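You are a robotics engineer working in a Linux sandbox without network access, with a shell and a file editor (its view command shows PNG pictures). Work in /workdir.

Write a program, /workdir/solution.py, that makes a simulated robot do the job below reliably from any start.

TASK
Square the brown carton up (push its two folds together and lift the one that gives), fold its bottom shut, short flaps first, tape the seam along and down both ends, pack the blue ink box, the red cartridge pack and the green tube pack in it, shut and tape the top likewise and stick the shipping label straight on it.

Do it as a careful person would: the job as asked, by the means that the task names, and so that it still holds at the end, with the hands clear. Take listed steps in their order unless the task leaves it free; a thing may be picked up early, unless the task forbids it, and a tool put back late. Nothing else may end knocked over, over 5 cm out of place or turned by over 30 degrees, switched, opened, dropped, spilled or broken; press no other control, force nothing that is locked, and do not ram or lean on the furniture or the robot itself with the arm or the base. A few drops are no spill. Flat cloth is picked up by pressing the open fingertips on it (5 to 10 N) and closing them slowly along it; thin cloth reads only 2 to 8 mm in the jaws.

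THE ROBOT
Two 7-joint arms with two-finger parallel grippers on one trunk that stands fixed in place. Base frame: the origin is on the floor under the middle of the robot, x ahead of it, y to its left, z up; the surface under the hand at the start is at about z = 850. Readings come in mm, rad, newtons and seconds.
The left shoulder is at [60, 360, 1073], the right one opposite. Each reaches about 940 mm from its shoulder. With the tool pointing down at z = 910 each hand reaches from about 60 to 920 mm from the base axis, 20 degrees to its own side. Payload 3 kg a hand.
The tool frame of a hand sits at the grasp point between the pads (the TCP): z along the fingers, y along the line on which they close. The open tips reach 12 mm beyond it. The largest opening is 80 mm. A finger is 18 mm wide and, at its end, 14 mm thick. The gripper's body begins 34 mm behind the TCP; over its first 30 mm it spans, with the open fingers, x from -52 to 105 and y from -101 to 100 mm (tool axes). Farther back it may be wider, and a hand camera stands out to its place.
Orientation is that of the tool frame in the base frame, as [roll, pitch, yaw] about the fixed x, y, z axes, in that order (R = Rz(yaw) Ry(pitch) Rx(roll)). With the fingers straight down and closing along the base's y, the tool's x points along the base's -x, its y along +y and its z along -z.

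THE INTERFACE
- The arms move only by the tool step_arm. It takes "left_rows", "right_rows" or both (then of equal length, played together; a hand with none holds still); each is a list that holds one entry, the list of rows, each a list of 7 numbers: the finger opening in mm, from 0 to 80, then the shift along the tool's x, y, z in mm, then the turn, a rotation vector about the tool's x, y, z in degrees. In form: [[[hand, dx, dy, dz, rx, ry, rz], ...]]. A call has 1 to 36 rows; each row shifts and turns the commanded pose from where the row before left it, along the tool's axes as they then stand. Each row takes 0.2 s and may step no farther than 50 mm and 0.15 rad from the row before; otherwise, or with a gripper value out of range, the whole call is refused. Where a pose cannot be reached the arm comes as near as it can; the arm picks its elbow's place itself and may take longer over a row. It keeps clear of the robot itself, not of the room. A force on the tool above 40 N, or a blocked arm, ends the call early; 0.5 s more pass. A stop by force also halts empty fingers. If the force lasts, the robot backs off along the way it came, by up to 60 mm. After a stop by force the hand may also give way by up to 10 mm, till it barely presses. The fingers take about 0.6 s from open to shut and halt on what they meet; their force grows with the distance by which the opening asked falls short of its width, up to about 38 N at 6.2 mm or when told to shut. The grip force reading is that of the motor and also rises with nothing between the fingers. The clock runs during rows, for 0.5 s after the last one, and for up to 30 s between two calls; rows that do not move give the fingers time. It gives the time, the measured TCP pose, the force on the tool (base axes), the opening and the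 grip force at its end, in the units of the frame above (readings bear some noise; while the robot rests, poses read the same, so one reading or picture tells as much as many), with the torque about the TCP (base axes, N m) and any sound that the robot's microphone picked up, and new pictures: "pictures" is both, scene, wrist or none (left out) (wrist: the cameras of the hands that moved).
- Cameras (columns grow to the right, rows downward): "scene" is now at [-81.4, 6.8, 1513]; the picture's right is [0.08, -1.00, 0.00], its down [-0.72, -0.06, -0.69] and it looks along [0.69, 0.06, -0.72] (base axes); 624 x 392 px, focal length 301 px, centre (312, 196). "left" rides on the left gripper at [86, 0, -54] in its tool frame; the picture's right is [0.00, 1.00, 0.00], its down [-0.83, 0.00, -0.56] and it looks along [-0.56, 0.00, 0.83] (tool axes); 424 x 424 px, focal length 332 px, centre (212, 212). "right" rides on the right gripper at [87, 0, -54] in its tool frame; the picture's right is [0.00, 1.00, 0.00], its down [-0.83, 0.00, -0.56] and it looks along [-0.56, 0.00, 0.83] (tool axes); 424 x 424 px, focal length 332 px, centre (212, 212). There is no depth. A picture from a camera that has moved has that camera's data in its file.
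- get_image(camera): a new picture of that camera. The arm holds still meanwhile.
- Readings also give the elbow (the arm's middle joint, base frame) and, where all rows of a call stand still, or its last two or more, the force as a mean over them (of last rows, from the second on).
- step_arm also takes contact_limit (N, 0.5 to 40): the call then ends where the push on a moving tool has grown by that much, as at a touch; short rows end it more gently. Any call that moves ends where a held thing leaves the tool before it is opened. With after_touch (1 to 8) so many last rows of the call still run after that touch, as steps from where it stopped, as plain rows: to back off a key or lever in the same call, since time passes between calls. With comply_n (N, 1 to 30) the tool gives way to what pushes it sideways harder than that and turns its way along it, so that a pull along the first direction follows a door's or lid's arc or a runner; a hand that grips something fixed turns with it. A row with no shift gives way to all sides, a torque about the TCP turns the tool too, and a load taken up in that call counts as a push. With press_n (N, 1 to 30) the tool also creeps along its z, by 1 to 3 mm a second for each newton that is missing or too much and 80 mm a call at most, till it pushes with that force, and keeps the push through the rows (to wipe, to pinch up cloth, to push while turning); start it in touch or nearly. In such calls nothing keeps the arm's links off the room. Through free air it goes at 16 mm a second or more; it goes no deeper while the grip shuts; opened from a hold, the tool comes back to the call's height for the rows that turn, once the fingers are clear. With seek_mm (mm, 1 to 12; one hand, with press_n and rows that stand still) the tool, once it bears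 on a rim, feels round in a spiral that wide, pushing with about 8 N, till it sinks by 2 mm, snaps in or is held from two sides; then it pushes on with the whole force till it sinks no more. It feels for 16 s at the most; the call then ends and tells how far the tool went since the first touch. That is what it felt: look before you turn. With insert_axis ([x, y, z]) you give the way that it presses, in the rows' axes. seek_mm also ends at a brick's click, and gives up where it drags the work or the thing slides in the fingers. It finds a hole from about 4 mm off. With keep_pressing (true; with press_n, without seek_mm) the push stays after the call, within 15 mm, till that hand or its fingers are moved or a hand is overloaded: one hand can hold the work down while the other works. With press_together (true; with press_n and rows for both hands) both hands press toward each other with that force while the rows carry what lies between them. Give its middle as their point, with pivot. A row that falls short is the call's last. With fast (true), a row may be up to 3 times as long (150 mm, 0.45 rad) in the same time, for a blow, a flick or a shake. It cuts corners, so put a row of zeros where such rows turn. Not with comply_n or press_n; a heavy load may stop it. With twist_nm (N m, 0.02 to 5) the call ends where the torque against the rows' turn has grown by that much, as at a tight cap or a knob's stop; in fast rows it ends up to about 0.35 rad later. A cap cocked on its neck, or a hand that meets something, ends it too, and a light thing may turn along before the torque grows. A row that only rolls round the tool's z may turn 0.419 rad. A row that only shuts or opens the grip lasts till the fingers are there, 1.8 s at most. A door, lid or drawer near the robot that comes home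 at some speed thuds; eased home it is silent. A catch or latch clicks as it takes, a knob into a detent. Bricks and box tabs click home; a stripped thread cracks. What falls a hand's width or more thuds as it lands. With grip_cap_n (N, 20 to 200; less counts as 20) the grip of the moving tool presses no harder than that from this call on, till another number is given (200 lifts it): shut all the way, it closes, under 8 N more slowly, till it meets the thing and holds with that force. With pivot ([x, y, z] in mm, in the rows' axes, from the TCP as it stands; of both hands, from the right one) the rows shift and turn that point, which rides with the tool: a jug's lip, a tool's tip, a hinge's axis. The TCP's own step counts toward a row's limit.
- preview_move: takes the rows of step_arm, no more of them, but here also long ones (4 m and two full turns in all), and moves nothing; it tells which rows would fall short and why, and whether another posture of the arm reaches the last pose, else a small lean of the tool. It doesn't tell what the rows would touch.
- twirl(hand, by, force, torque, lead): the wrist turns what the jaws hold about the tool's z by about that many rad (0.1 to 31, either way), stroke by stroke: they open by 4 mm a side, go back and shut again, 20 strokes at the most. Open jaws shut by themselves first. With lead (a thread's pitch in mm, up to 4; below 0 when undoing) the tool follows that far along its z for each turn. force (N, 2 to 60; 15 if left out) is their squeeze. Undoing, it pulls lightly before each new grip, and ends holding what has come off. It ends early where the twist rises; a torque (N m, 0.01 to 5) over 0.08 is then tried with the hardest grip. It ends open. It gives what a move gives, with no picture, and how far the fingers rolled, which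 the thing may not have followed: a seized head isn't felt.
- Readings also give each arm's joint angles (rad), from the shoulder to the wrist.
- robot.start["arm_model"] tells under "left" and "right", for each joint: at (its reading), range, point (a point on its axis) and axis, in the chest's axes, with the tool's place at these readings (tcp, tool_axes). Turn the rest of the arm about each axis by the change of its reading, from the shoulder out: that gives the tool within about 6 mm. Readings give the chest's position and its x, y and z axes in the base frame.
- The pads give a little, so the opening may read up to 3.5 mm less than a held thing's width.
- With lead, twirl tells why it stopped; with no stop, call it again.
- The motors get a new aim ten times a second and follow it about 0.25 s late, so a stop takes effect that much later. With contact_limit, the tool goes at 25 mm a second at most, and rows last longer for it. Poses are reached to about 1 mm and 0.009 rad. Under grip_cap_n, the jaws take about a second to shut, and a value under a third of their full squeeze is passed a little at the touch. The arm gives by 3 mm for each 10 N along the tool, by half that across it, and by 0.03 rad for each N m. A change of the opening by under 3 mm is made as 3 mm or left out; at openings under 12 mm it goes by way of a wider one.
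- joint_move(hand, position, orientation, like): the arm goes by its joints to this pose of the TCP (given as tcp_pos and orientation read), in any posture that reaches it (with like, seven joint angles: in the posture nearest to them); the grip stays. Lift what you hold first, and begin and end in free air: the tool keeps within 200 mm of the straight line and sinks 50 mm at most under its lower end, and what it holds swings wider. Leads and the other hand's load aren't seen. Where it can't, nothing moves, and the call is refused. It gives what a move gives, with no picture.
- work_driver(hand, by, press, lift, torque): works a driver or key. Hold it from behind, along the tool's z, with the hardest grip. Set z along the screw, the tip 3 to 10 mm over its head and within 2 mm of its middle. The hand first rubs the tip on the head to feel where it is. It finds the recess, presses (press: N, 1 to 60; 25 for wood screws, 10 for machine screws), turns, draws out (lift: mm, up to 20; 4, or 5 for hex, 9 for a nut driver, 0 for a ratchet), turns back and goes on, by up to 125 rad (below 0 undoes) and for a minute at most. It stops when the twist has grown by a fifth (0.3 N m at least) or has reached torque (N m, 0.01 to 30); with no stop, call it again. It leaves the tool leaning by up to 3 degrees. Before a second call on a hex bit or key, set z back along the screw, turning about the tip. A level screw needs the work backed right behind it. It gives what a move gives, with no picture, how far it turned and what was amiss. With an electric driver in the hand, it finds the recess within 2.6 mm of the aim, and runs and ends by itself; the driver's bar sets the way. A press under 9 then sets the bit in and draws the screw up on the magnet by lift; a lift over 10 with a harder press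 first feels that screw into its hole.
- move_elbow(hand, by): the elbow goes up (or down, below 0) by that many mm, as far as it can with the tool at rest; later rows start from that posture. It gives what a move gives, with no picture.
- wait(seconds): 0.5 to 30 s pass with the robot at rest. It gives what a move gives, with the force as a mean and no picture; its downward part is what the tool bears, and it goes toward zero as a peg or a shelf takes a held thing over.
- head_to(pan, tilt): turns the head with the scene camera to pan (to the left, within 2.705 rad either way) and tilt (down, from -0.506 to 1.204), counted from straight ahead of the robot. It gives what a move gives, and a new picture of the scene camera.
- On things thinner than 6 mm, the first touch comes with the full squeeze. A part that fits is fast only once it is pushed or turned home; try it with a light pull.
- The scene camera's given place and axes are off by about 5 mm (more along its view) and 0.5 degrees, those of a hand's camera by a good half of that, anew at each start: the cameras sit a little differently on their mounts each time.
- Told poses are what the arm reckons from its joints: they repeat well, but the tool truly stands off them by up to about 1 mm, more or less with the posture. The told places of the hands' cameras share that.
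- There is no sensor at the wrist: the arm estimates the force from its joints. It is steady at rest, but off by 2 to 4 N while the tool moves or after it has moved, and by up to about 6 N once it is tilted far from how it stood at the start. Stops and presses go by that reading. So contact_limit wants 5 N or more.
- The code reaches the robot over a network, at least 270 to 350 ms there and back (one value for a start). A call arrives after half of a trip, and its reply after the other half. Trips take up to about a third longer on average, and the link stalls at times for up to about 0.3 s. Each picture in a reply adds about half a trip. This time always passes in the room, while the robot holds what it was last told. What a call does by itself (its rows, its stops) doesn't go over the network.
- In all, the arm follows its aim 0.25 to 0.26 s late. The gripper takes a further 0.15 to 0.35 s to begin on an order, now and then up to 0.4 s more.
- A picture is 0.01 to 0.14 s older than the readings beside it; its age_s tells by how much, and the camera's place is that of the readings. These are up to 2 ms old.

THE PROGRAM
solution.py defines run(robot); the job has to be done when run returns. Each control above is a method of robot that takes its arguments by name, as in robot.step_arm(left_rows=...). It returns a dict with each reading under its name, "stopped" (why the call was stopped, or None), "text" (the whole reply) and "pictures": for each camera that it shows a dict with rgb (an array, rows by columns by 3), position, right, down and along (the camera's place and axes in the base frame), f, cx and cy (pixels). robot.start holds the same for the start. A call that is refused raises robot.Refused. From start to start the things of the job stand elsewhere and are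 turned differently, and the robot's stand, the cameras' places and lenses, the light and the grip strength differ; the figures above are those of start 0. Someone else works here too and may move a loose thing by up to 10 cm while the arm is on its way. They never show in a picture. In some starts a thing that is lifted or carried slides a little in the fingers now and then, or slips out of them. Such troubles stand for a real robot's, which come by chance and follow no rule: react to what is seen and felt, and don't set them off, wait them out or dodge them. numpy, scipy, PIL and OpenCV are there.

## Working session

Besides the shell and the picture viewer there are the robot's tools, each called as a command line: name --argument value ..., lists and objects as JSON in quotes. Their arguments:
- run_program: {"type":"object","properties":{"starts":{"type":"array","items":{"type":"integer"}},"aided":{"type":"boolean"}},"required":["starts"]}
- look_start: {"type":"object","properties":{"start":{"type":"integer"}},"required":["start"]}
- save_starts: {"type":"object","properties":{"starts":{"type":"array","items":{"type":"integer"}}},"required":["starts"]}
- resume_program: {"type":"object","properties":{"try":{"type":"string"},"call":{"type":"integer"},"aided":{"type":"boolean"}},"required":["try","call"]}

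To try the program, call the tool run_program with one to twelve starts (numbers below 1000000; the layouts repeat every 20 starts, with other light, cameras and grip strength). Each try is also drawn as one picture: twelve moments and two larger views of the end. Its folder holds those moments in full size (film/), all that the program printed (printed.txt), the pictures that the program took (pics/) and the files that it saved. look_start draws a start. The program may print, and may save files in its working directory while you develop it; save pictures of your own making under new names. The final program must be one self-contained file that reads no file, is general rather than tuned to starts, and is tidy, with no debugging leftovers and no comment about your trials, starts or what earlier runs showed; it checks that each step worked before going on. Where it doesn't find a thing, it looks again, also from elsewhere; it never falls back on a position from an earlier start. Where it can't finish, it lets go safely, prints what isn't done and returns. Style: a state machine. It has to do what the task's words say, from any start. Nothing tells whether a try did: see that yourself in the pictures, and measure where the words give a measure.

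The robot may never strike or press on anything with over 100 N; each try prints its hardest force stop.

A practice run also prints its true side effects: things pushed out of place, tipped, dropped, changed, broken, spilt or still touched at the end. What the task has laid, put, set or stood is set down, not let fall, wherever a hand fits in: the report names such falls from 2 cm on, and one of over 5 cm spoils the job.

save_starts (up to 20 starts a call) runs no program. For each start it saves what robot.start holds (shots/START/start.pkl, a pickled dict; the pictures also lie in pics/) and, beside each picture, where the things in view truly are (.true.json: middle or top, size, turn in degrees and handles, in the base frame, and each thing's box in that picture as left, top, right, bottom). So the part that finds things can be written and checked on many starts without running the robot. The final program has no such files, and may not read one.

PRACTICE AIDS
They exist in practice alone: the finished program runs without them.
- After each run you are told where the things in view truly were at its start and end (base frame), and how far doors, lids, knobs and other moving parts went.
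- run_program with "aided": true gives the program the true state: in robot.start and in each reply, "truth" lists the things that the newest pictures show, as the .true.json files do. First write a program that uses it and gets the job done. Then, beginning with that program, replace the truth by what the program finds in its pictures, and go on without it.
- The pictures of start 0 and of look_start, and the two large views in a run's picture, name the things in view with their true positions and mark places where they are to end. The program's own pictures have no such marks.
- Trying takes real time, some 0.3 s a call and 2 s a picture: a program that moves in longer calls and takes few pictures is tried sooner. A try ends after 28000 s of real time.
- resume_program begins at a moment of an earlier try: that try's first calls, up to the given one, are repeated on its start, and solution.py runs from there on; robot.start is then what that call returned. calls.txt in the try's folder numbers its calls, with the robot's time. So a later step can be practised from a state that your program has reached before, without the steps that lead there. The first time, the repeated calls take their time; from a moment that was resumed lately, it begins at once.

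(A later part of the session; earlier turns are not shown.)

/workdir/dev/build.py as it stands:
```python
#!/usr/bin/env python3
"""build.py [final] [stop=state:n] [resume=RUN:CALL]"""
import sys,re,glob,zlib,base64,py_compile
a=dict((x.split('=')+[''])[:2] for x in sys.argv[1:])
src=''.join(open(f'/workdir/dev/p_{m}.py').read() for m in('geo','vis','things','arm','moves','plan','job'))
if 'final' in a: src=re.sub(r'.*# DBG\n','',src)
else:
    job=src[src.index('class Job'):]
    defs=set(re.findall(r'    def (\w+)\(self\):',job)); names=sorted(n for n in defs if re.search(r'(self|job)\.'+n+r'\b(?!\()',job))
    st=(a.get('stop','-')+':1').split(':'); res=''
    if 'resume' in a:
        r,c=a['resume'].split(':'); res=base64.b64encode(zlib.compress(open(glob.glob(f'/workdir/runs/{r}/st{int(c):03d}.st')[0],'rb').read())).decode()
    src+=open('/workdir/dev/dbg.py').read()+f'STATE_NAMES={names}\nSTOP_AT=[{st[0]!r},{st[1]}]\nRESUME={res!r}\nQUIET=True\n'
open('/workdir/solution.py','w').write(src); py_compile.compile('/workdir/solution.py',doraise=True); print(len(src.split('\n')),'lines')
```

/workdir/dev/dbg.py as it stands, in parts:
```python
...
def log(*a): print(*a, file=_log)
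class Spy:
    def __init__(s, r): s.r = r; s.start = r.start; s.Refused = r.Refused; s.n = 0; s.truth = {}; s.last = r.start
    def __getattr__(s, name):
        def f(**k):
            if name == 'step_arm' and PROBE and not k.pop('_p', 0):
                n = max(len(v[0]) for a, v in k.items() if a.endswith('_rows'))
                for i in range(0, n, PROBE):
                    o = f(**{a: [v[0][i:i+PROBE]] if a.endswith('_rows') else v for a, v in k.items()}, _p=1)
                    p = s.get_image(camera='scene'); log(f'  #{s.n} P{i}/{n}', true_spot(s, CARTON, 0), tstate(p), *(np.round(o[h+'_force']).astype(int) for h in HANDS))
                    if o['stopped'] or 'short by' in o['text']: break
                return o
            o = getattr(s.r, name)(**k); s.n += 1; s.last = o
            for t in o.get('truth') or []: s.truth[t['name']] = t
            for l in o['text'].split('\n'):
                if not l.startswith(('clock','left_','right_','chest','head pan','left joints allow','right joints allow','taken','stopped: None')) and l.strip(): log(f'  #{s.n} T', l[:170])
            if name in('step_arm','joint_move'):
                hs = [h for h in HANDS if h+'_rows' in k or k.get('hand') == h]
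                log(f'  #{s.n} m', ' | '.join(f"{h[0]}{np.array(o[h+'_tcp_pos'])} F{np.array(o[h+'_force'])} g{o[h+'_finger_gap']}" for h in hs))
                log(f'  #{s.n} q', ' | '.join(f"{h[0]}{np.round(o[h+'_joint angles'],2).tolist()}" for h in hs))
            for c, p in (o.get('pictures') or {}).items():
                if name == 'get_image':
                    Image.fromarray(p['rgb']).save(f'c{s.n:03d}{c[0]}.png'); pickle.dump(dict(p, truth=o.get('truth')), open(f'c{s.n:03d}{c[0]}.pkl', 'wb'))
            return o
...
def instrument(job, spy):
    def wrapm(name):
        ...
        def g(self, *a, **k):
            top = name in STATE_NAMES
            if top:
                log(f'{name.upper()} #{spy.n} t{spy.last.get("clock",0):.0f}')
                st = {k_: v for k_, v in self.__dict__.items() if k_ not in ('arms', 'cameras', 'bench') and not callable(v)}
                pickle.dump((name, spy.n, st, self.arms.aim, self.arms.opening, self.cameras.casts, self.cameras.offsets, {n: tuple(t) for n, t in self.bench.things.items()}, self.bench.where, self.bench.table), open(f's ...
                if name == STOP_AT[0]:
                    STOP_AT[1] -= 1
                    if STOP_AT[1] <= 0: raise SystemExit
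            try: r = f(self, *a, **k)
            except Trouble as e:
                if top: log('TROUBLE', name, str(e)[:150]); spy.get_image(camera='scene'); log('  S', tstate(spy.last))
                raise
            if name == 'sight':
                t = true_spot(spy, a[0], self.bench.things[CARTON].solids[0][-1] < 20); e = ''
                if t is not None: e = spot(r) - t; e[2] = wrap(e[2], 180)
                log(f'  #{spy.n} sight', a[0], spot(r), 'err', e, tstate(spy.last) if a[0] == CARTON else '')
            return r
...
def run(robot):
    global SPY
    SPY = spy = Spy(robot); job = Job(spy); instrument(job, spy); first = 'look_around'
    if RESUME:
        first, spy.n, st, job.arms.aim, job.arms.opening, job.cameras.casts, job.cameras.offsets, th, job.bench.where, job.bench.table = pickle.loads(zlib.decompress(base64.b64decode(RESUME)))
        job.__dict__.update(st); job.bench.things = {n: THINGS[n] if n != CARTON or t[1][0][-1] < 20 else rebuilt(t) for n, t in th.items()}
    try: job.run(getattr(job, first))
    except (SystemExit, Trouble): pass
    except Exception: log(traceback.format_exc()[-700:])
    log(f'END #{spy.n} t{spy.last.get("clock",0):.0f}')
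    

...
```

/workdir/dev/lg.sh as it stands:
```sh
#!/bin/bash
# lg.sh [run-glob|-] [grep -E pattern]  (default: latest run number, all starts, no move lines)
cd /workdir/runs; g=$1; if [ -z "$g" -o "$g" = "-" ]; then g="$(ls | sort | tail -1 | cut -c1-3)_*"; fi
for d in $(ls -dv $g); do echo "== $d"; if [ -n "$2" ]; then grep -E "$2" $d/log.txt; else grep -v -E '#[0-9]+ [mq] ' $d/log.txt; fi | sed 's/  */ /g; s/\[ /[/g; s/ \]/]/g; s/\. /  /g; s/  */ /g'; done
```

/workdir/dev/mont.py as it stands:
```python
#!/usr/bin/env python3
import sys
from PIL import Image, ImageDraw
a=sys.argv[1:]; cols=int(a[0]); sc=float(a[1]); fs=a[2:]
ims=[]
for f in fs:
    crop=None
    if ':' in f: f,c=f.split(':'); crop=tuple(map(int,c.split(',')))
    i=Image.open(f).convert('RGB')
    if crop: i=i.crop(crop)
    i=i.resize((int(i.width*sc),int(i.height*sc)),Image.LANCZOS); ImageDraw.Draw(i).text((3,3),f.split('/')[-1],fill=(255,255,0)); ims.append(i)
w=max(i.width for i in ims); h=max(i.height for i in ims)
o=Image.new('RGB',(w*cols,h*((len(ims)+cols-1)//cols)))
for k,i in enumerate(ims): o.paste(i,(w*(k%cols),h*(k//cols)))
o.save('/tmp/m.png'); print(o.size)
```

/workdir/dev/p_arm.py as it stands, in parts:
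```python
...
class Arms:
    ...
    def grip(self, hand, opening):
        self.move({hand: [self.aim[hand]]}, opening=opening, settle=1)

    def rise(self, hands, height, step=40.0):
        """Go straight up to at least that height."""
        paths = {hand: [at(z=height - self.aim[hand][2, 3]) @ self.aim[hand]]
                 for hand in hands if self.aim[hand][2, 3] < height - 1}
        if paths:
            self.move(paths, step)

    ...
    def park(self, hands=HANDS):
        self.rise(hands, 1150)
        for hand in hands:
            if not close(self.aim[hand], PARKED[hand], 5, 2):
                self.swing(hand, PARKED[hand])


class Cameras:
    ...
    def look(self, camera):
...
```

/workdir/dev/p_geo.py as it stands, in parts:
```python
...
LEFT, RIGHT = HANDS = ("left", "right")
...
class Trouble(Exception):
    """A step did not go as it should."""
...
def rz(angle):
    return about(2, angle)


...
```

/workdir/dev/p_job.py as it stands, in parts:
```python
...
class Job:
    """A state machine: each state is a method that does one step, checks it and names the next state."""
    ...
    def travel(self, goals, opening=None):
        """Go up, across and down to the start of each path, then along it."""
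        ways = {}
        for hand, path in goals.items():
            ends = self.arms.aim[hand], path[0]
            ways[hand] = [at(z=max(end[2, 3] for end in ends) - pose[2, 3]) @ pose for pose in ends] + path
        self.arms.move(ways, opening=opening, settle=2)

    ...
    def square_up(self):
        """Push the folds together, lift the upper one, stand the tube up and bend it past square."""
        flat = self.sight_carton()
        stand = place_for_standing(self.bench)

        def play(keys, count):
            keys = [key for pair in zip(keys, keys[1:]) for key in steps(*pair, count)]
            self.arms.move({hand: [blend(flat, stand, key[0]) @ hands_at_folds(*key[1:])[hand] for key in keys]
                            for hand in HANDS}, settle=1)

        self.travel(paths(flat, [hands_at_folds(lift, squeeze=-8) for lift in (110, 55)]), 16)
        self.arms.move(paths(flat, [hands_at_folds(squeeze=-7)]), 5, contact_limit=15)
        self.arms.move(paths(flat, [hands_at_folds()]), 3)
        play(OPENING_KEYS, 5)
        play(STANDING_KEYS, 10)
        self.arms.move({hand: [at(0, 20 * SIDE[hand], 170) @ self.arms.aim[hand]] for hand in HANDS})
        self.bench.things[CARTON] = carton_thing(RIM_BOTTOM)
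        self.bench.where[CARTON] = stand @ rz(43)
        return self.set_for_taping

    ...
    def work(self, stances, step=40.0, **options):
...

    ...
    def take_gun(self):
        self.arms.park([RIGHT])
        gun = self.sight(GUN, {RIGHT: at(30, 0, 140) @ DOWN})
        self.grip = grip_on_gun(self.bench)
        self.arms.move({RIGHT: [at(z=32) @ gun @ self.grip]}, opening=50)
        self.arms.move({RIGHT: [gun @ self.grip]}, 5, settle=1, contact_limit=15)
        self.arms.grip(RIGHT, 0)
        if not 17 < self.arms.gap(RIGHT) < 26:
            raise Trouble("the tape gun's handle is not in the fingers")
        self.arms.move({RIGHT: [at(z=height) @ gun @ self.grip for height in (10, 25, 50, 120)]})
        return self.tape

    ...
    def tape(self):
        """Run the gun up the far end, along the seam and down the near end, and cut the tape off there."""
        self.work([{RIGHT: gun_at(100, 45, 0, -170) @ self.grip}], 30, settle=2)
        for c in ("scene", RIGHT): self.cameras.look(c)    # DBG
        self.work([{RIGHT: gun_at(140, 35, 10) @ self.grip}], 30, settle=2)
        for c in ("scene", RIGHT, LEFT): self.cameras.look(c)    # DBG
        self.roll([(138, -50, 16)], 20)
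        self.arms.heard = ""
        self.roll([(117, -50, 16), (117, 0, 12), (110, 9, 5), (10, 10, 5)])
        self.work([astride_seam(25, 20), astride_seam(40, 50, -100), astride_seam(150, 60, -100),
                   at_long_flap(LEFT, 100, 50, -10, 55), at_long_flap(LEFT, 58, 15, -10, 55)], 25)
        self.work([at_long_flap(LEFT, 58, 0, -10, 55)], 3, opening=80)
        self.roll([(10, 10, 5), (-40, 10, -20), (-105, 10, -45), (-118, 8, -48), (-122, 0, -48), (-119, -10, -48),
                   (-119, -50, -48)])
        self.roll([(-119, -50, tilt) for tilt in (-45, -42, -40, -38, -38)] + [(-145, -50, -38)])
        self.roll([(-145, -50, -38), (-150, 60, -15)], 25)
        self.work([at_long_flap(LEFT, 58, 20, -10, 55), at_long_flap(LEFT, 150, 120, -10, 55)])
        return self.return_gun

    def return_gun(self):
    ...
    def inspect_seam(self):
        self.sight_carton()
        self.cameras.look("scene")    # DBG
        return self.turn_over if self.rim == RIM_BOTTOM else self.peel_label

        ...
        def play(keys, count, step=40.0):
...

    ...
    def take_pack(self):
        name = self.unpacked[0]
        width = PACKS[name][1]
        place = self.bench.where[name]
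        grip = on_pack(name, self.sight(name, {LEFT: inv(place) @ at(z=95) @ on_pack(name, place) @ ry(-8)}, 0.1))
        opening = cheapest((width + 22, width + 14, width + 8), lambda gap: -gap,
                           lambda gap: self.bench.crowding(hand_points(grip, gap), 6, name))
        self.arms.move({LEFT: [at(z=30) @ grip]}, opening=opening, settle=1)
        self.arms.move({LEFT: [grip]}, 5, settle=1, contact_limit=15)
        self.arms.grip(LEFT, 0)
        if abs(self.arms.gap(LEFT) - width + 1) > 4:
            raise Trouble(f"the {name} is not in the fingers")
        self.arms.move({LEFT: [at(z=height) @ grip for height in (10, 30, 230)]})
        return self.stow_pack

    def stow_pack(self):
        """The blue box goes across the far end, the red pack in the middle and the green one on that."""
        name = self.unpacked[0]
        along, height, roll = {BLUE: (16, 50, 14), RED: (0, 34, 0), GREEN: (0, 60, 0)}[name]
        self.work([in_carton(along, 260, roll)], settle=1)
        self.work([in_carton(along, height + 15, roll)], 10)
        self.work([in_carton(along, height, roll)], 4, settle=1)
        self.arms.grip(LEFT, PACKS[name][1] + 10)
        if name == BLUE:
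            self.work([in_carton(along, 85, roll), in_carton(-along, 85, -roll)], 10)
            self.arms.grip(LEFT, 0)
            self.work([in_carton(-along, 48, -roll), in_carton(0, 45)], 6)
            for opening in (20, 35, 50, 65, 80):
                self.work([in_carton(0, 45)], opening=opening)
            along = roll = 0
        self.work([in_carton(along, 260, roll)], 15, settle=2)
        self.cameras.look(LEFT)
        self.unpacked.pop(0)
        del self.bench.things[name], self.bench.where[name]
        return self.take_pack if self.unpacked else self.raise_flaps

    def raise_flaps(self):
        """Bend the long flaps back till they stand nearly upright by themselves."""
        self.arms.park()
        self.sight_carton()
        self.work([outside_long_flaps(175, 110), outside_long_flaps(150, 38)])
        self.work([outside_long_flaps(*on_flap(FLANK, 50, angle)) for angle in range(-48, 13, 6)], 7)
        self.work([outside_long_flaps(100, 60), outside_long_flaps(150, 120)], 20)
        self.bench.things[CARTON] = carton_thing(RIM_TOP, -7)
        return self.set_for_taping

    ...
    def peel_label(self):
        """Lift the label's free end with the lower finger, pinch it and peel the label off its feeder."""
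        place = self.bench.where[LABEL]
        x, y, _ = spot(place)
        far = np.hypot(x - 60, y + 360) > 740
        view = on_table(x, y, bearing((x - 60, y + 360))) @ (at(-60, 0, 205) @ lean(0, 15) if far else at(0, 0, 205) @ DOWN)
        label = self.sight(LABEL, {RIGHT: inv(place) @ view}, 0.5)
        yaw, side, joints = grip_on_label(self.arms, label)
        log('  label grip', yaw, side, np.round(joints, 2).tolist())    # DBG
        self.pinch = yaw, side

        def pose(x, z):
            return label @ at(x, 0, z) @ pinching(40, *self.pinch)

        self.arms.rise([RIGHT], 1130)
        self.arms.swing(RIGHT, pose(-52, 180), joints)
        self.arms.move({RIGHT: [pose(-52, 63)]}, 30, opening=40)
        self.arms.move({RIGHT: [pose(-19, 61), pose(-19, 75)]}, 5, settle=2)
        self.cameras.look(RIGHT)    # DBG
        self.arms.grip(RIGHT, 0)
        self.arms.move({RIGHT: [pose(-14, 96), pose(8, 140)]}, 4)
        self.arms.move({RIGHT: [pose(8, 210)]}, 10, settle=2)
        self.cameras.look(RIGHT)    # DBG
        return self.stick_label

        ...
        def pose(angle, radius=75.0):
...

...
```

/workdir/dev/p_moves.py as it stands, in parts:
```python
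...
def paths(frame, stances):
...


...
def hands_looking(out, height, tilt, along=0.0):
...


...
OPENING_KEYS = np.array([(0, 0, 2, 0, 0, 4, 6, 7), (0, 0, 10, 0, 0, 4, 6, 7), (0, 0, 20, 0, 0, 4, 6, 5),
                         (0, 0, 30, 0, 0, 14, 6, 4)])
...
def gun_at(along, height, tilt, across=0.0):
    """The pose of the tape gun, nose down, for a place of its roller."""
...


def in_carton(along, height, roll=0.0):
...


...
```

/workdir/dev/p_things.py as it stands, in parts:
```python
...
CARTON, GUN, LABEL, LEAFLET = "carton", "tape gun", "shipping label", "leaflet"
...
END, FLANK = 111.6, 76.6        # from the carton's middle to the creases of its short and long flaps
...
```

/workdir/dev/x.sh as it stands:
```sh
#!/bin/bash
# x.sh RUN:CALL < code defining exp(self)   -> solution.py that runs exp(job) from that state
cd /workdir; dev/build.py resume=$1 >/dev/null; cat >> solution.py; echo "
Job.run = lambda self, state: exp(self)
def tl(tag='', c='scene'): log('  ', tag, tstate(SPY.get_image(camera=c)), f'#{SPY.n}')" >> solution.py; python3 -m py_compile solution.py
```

resume_program --try "042_start3" --call 150 --aided true

```text
start 3: the program ran to its end; ended at 461 s after 30 calls; force stops 0; side effects: none; picture: runs/044_start3/film.png
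truly, at the start (base frame, mm): brown carton middle [550.0, 25.0, 852.0], turned -90.0 degrees; blue ink box middle [702.0, 375.0, 872.0], turned -84.0 degrees; brown carton inside top [503.0, 25.0, 928.0], turned -90.0 degrees; red cartridge pack middle [567.0, 374.0, 867.0], turned -171.0 degrees; green tube pack middle [716.0, 210.0, 863.0], turned -143.0 degrees; shipping label middle [575.0, -490.0, 925.0], turned -90.0 degrees; brown carton back top flap middle [641.0, -125.0, 861.0], turned to 0.0 degrees (shut 90.0, open 0.0); brown carton back wall middle [550.0, -125.0, 861.0], turned to 178.0 degrees (shut 90.0, open 0.0); red tape gun middle [569.0, -351.0, 879.0], turned 10.0 degrees; brown carton back bottom flap middle [459.0, -125.0, 861.0], turned to 0.0 degrees (shut 90.0, open 0.0); brown carton front top flap middle [641.0, 25.0, 852.0], turned to 0.0 degrees (shut 90.0, open 0.0); brown carton left top flap middle [637.0, 60.0, 858.0], turned to 0.0 degrees (shut 90.0, open 0.0); carton leaflet middle [919.0, -20.0, 983.0], turned -90.0 degrees; brown carton left wall middle [550.0, 60.0, 858.0], turned to 2.0 degrees (shut 90.0, open 0.0); brown carton front bottom flap middle [459.0, 25.0, 852.0], turned to 0.0 degrees (shut 90.0, open 0.0); label feeder middle [601.0, -490.0, 887.0], turned -90.0 degrees
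truly, at the end (base frame, mm): brown carton middle [561.0, 51.0, 905.0], turned -8.0 degrees; blue ink box middle [624.0, -31.0, 880.0], turned -95.0 degrees; red cartridge pack middle [545.0, -22.0, 871.0], turned 83.0 degrees; green tube pack middle [763.0, 296.0, 863.0], turned -139.0 degrees; shipping label middle [575.0, -490.0, 925.0], turned -90.0 degrees; brown carton back top flap middle [540.0, -101.0, 997.0], turned to -1.3 degrees (shut 90.0, open 0.0); brown carton front top flap middle [561.0, 53.0, 996.0], turned to -1.4 degrees (shut 90.0, open 0.0); brown carton back wall middle [540.0, -101.0, 906.0], turned to 90.5 degrees (shut 90.0, open 0.0); brown carton right top flap middle [661.0, -40.0, 993.0], turned to -0.0 degrees (shut 90.0, open 0.0); brown carton left top flap middle [439.0, -8.0, 993.0], turned to -1.4 degrees (shut 90.0, open 0.0); brown carton back bottom flap middle [545.0, -63.0, 852.0], turned to 89.6 degrees (shut 90.0, open 0.0); brown carton right wall middle [661.0, -41.0, 905.0], turned to 89.5 degrees (shut 90.0, open 0.0); brown carton left wall middle [440.0, -9.0, 905.0], turned to 89.5 degrees (shut 90.0, open 0.0); red tape gun middle [569.0, -351.0, 879.0], turned 10.0 degrees; label feeder middle [601.0, -490.0, 887.0], turned -90.0 degrees; carton leaflet middle [919.0, -20.0, 983.0], turned -90.0 degrees
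truly, parts that move: brown carton back top flap turns from 90 (shut) to 0 (open) degrees: 0 at the start, -33.9 to 12.1 on the way, -1.3 at the end; brown carton back wall turns from 90 (shut) to 0 (open) degrees: 178 at the start, 90.5 to 178 on the way, 90.5 at the end; brown carton back bottom flap turns from 90 (shut) to 0 (open) degrees: 0 at the start, 0 to 89.7 on the way, 89.6 at the end; brown carton front top flap turns from 90 (shut) to 0 (open) degrees: 0 at the start, -33.6 to 11.9 on the way, -1.4 at the end; brown carton left top flap turns from 90 (shut) to 0 (open) degrees: 0 at the start, -1.5 to 0 on the way, -1.4 at the end; brown carton left wall turns from 90 (shut) to 0 (open) degrees: 2 at the start, 2 to 89.5 on the way, 89.5 at the end; brown carton front bottom flap turns from 90 (shut) to 0 (open) degrees: 0 at the start, 0 to 89.7 on the way, 89.7 at the end; brown carton right top flap turns from 90 (shut) to 0 (open) degrees: -0 at the start, -0 to -0 on the way, -0 at the end
```

```bash
cd /workdir && dev/lg.sh | sed -E 's/(bw|lw|rw)=[0-9]+ //g; s/.bf=(89|90) //g' | tail -75
```

```text
== 044_start3
 #155 sight carton [550.6 -23 -7.9] err [-0.9 2.5 0.5] ftf=-34 btf=-34 ltf=-2 
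 -30 btf=-12 ftf=-14 ltf=-2 #158
 rest btf=-25 ftf=-25 ltf=-2 #160
 -24 ftf=-9 btf=-8 ltf=-2 #162
 rest btf=-22 ftf=-22 ltf=-2 #164
 -18 ftf=-4 btf=-2 ltf=-2 #166
 rest ftf=-17 btf=-16 ltf=-2 #168
 -12 btf=2 ftf=3 ltf=-2 #170
 rest btf=-12 ftf=-11 ltf=-2 #172
 -6 btf=8 ftf=7 ltf=-1 #174
 rest ftf=-6 btf=-6 ltf=-1 #176
 0 ftf=12 btf=12 ltf=-1 #178
 rest btf=-1 ftf=-1 ltf=-1 #180
END #180 t0
```

```bash
cd /workdir && sed -i 's/range(-48, 13, 6)/range(-51, -8, 6)/; s/carton_thing(RIM_TOP, -7)/carton_thing(RIM_TOP, -9)/' dev/p_job.py; dev/build.py resume=042_start3:150
```

```text
1186 lines
```

resume_program --try "042_start3" --call 150 --aided true

```text
start 3: the program ran to its end; ended at 669 s after 101 calls; force stops 0; side effects: none; picture: runs/045_start3/film.png
truly, at the start (base frame, mm): brown carton middle [550.0, 25.0, 852.0], turned -90.0 degrees; blue ink box middle [702.0, 375.0, 872.0], turned -84.0 degrees; brown carton inside top [503.0, 25.0, 928.0], turned -90.0 degrees; red cartridge pack middle [567.0, 374.0, 867.0], turned -171.0 degrees; green tube pack middle [716.0, 210.0, 863.0], turned -143.0 degrees; shipping label middle [575.0, -490.0, 925.0], turned -90.0 degrees; brown carton back top flap middle [641.0, -125.0, 861.0], turned to 0.0 degrees (shut 90.0, open 0.0); brown carton back wall middle [550.0, -125.0, 861.0], turned to 178.0 degrees (shut 90.0, open 0.0); red tape gun middle [569.0, -351.0, 879.0], turned 10.0 degrees; brown carton back bottom flap middle [459.0, -125.0, 861.0], turned to 0.0 degrees (shut 90.0, open 0.0); brown carton front top flap middle [641.0, 25.0, 852.0], turned to 0.0 degrees (shut 90.0, open 0.0); brown carton left top flap middle [637.0, 60.0, 858.0], turned to 0.0 degrees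 (shut 90.0, open 0.0); carton leaflet middle [919.0, -20.0, 983.0], turned -90.0 degrees; brown carton left wall middle [550.0, 60.0, 858.0], turned to 2.0 degrees (shut 90.0, open 0.0); brown carton front bottom flap middle [459.0, 25.0, 852.0], turned to 0.0 degrees (shut 90.0, open 0.0); label feeder middle [601.0, -490.0, 887.0], turned -90.0 degrees
truly, at the end (base frame, mm): brown carton middle [560.0, 52.0, 905.0], turned -7.0 degrees; green tube pack middle [763.0, 296.0, 863.0], turned -139.0 degrees; shipping label middle [542.0, -46.0, 962.0], turned -96.0 degrees; label feeder middle [601.0, -490.0, 887.0], turned -90.0 degrees; red tape gun middle [569.0, -349.0, 879.0], turned 10.0 degrees
truly, parts that move: brown carton back top flap turns from 90 (shut) to 0 (open) degrees: 0 at the start, -33.9 to 90.3 on the way, 89.9 at the end; brown carton back wall turns from 90 (shut) to 0 (open) degrees: 178 at the start, 90.5 to 178 on the way, 90.5 at the end; brown carton back bottom flap turns from 90 (shut) to 0 (open) degrees: 0 at the start, 0 to 89.9 on the way, 89.9 at the end; brown carton front top flap turns from 90 (shut) to 0 (open) degrees: 0 at the start, -33.6 to 90.3 on the way, 89.9 at the end; brown carton left top flap turns from 90 (shut) to 0 (open) degrees: 0 at the start, -1.5 to 102.4 on the way, 89.7 at the end; brown carton left wall turns from 90 (shut) to 0 (open) degrees: 2 at the start, 2 to 89.5 on the way, 89.5 at the end; brown carton front bottom flap turns from 90 (shut) to 0 (open) degrees: 0 at the start, 0 to 89.7 on the way, 89.7 at the end; brown carton right top flap turns from 90 (shut) to 0 (open) degrees: -0 at the start, -0 to 90.2 on the way, 89.7 at the end
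```

```bash
cd /workdir && dev/lg.sh | sed -E 's/(bw|lw|rw)=[0-9]+ //g; s/.bf=(89|90) //g' | tail -75
```

```text
== 045_start3
RAISE_FLAPS #150 t404
 #155 sight carton [550.6 -23 -7.9] err [-0.9 2.5 0.5] ftf=-34 btf=-34 ltf=-2 
SET_FOR_TAPING #158 t422
 #161 sight carton [549.5 -22 -7.9] err [-1.5 2.5 0.] btf=-11 ftf=-11 ltf=-2 
 place_for_taping [549.5 -22 -7.9] 0.0s
SHUT #161 t0
 #167 sight carton [549.8 -21.7 -7.6] err [-1.2 2.8 0.4] btf=-11 ftf=-11 ltf=-2 
 #179 sight carton [547.9 -22.7 -6.5] err [-1.1 1.3 0.7] ltf=90 ftf=90 btf=90 rtf=90 
TAKE_GUN #179 t0
 #183 sight tape gun [481.6 -383.5 10.4] err [1.6 1.5 0.4] 
TAPE #187 t500
 #196 T heard: rip, rip, rip
 #197 T heard: rip, rip
 #200 T heard: rip, rip, rip
 #201 T heard: rip, rip, rip, rip
 #202 T heard: rip
 #203 T heard: rip, snap
RETURN_GUN #205 t558
INSPECT_SEAM #211 t576
 #214 sight carton [549.8 -21.7 -6.2] err [-1.2 2.8 0.8] btf=90 ftf=90 ltf=90 rtf=90 
PEEL_LABEL #215 t0
 #217 sight shipping label [575.4 -488.4 0.3] err [0.4 1.6 0.3] 
 label grip 0 1 [0.45, -0.37, -0.62, 2.56, 2.23, -0.04, -0.92]
STICK_LABEL #226 t0
PRESS_LABEL #236 t639
END #251 t668
```

```bash
cd /workdir/runs/045_start3 && ls c2[1-5]*.png | tr '\n' ' ' && python3 ../../dev/mont.py 4 1 c213l.png c217r.png c222r.png c226r.png c228s.png:100,0,524,392 c229r.png c238r.png c249r.png
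```

```text
c213l.png c214r.png c215s.png c217r.png c222r.png c226r.png c228s.png c229r.png c238r.png c249r.png (1696, 848)
```

View /workdir/runs/045_start3/film.png

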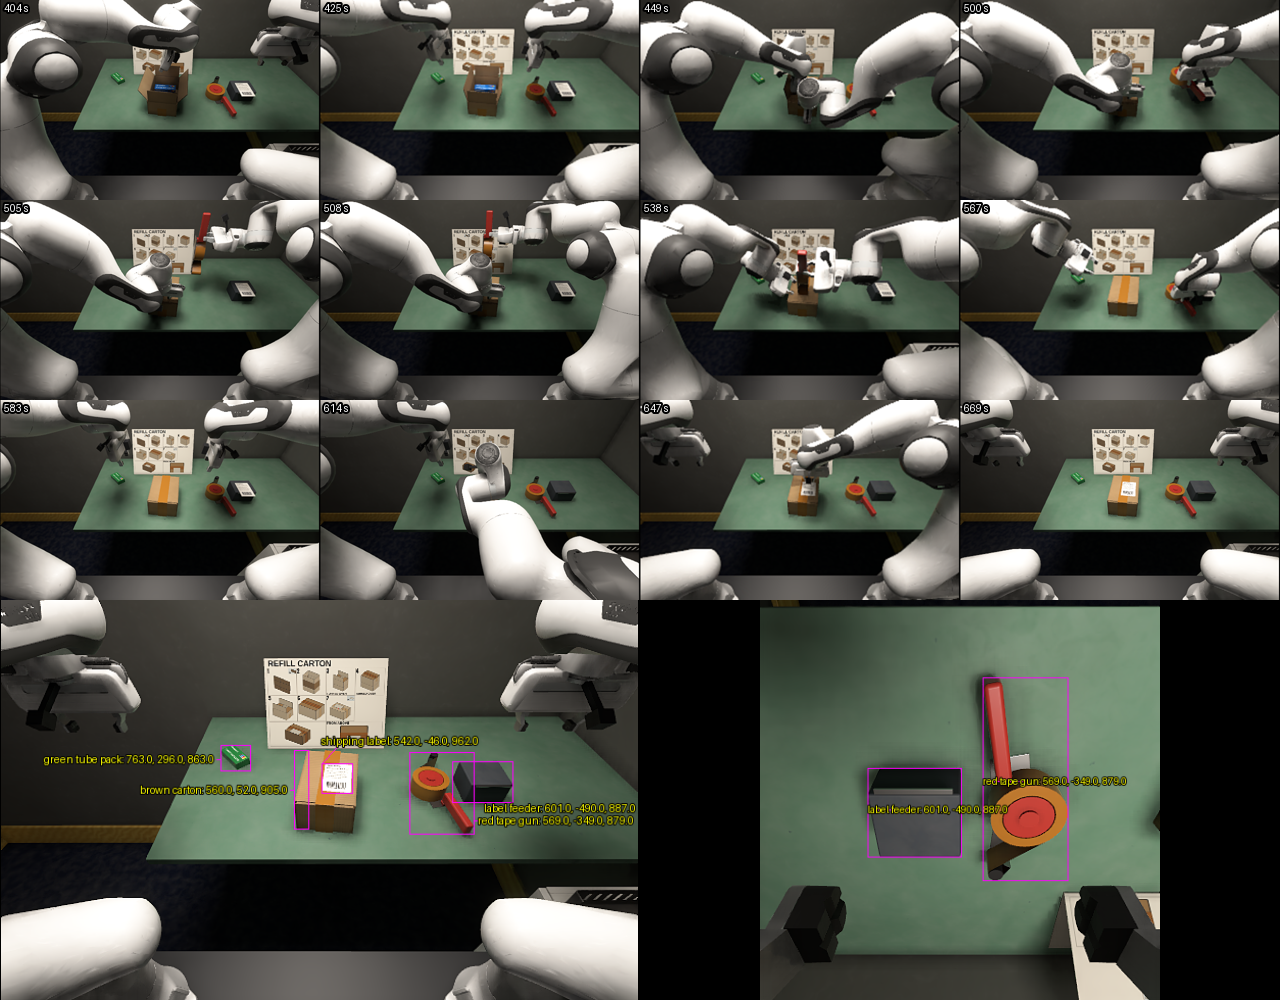

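View /tmp/m.png

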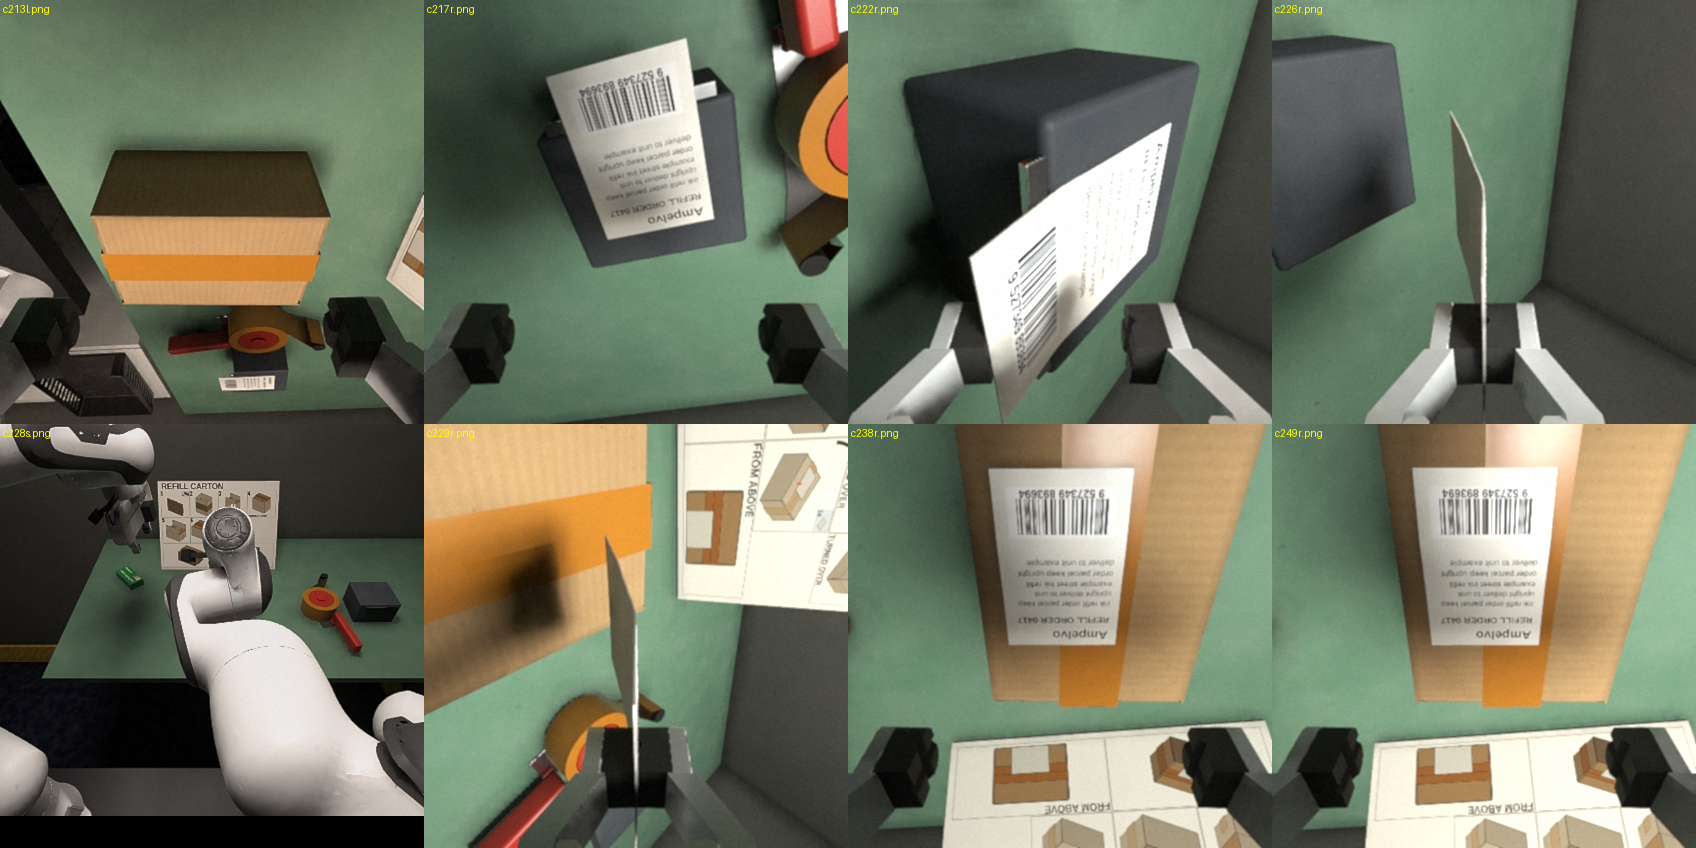

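```bash
cd /workdir && python3 - <<'E'
import re
p='dev/p_job.py'; s=open(p).read()
s=s.replace('''        play(OPENING_KEYS, 5)
''','''        play(OPENING_KEYS, 5)
        snap('opened', LEFT, RIGHT)    # DBG
''')
s=s.replace('''            raise Trouble("the tape gun's handle is not in the fingers")
''','''            raise Trouble("the tape gun's handle is not in the fingers")
        snap('gun0', RIGHT)    # DBG
''')
s=s.replace('''        for c in ("scene", RIGHT): self.cameras.look(c)    # DBG
        self.work([{RIGHT: gun_at(140''','''        self.work([{RIGHT: gun_at(140''')
s=s.replace('''        for c in ("scene", RIGHT, LEFT): self.cameras.look(c)    # DBG
''','''        snap('gun1', RIGHT)    # DBG
''')
s=s.replace('''        return self.return_gun
''','''        snap('gun2', RIGHT)    # DBG
        return self.return_gun
''')
s=s.replace('''        self.cameras.look("scene")    # DBG
''','''        self.travel(paths(self.bench.where[CARTON] @ rz(-50), [hands_looking(215, self.rim + 110, 10)]))    # DBG
        snap('ends', LEFT, RIGHT, 'scene')    # DBG
        self.travel(paths(self.bench.where[CARTON], [hands_looking(200, self.rim + 175, 10)]))    # DBG
''')
s=s.replace('''            raise Trouble(f"the {name} is not in the fingers")
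''','''            self.arms.grip(LEFT, opening)
            self.arms.rise([LEFT], 1000)
            log('  MISSED')    # DBG
            return self.take_pack
        snap('pack0', LEFT)    # DBG
''')
s=s.replace('''        self.work([in_carton(along, 260, roll)], settle=1)
''','''        self.work([in_carton(along, 260, roll)], settle=2)
        snap('pack1', LEFT)    # DBG
''')
s=s.replace('''        self.cameras.look(LEFT)
        self.unpacked''','''        snap('pack2', LEFT)    # DBG
        self.unpacked''')
s=s.replace('''        self.cameras.look(RIGHT)    # DBG
        self.arms.grip(RIGHT, 0)
''','''        self.arms.grip(RIGHT, 0)
        snap('label0', RIGHT)    # DBG
''').replace('''        self.cameras.look(RIGHT)    # DBG
''','''        snap('label1', RIGHT)    # DBG
''').replace('''        for c in ("scene", RIGHT): self.cameras.look(c)    # DBG
''','''        snap('label2', RIGHT, LEFT)    # DBG
''').replace('''        self.cameras.look(RIGHT)
        for along''','''        snap('label3', RIGHT, LEFT)    # DBG
        for along''').replace('''        self.cameras.look(RIGHT)
        self.arms.park()''','''        snap('label4', RIGHT)    # DBG
        self.arms.park()''')
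open(p,'w').write(s)
p='dev/dbg.py'; s=open(p).read()
s=s.replace("    global SPY\n","    global SPY, JOB\n").replace("job = Job(spy);","JOB = job = Job(spy);")
s=s.replace("pickle.dump(dict(p, truth=o.get('truth')),","pickle.dump(dict(p, truth=o.get('truth'), tcp={h: JOB.arms.pose(h) for h in HANDS}, where=dict(JOB.bench.where), grip=JOB.grip, rim=JOB.rim),")
s=s.replace("s.n += 1; s.last = o","s.n += 1; s.last = o; s.clock = o.get('clock', getattr(s, 'clk', 0)) if 'clock' in o else s.clock").replace("s.last = r.start","s.last = r.start; s.clock = r.start.get('clock', 0)").replace("o.get('clock', getattr(s, 'clk', 0)) if 'clock' in o else s.clock","o.get('clock', s.clock)").replace('spy.last.get("clock",0)','spy.clock')
s+='''
def snap(tag, *cams):
    for c in cams: JOB.cameras.look(c); log(f'  #{SPY.n} q snap {tag} {SPY.n}{c[0]}')
'''
open(p,'w').write(s)
E
cat >> dev/tv.py <<'E'
def snaps(runs,tag,cam=None):
    """[(run, name)] of the pictures with that tag"""
    o=[]
    for d in sorted(sum((glob.glob(f'/workdir/runs/{g}') for g in runs.split()),[])):
        for l in open(d+'/log.txt'):
            w=l.split()
            if w[2:4]==['snap',tag] and (cam is None or w[4][-1]==cam): o.append((d.split('/')[-1],w[4]))
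    return o
def TR(v): return {t['name']:t for t in v.p['truth'] or []}
E
cat > dev/sum.sh <<'E'
#!/bin/bash
# short summary of a sweep
/workdir/dev/lg.sh "${1:--}" 'TROUBLE|^END|MISSED|NOTE|Error|File| T ' | grep -v -E 'heard: (rip|snap|, )+$|stops so far' | cut -c1-${2:-170}
E
chmod +x dev/sum.sh; dev/build.py
```

```text
1198 lines
```

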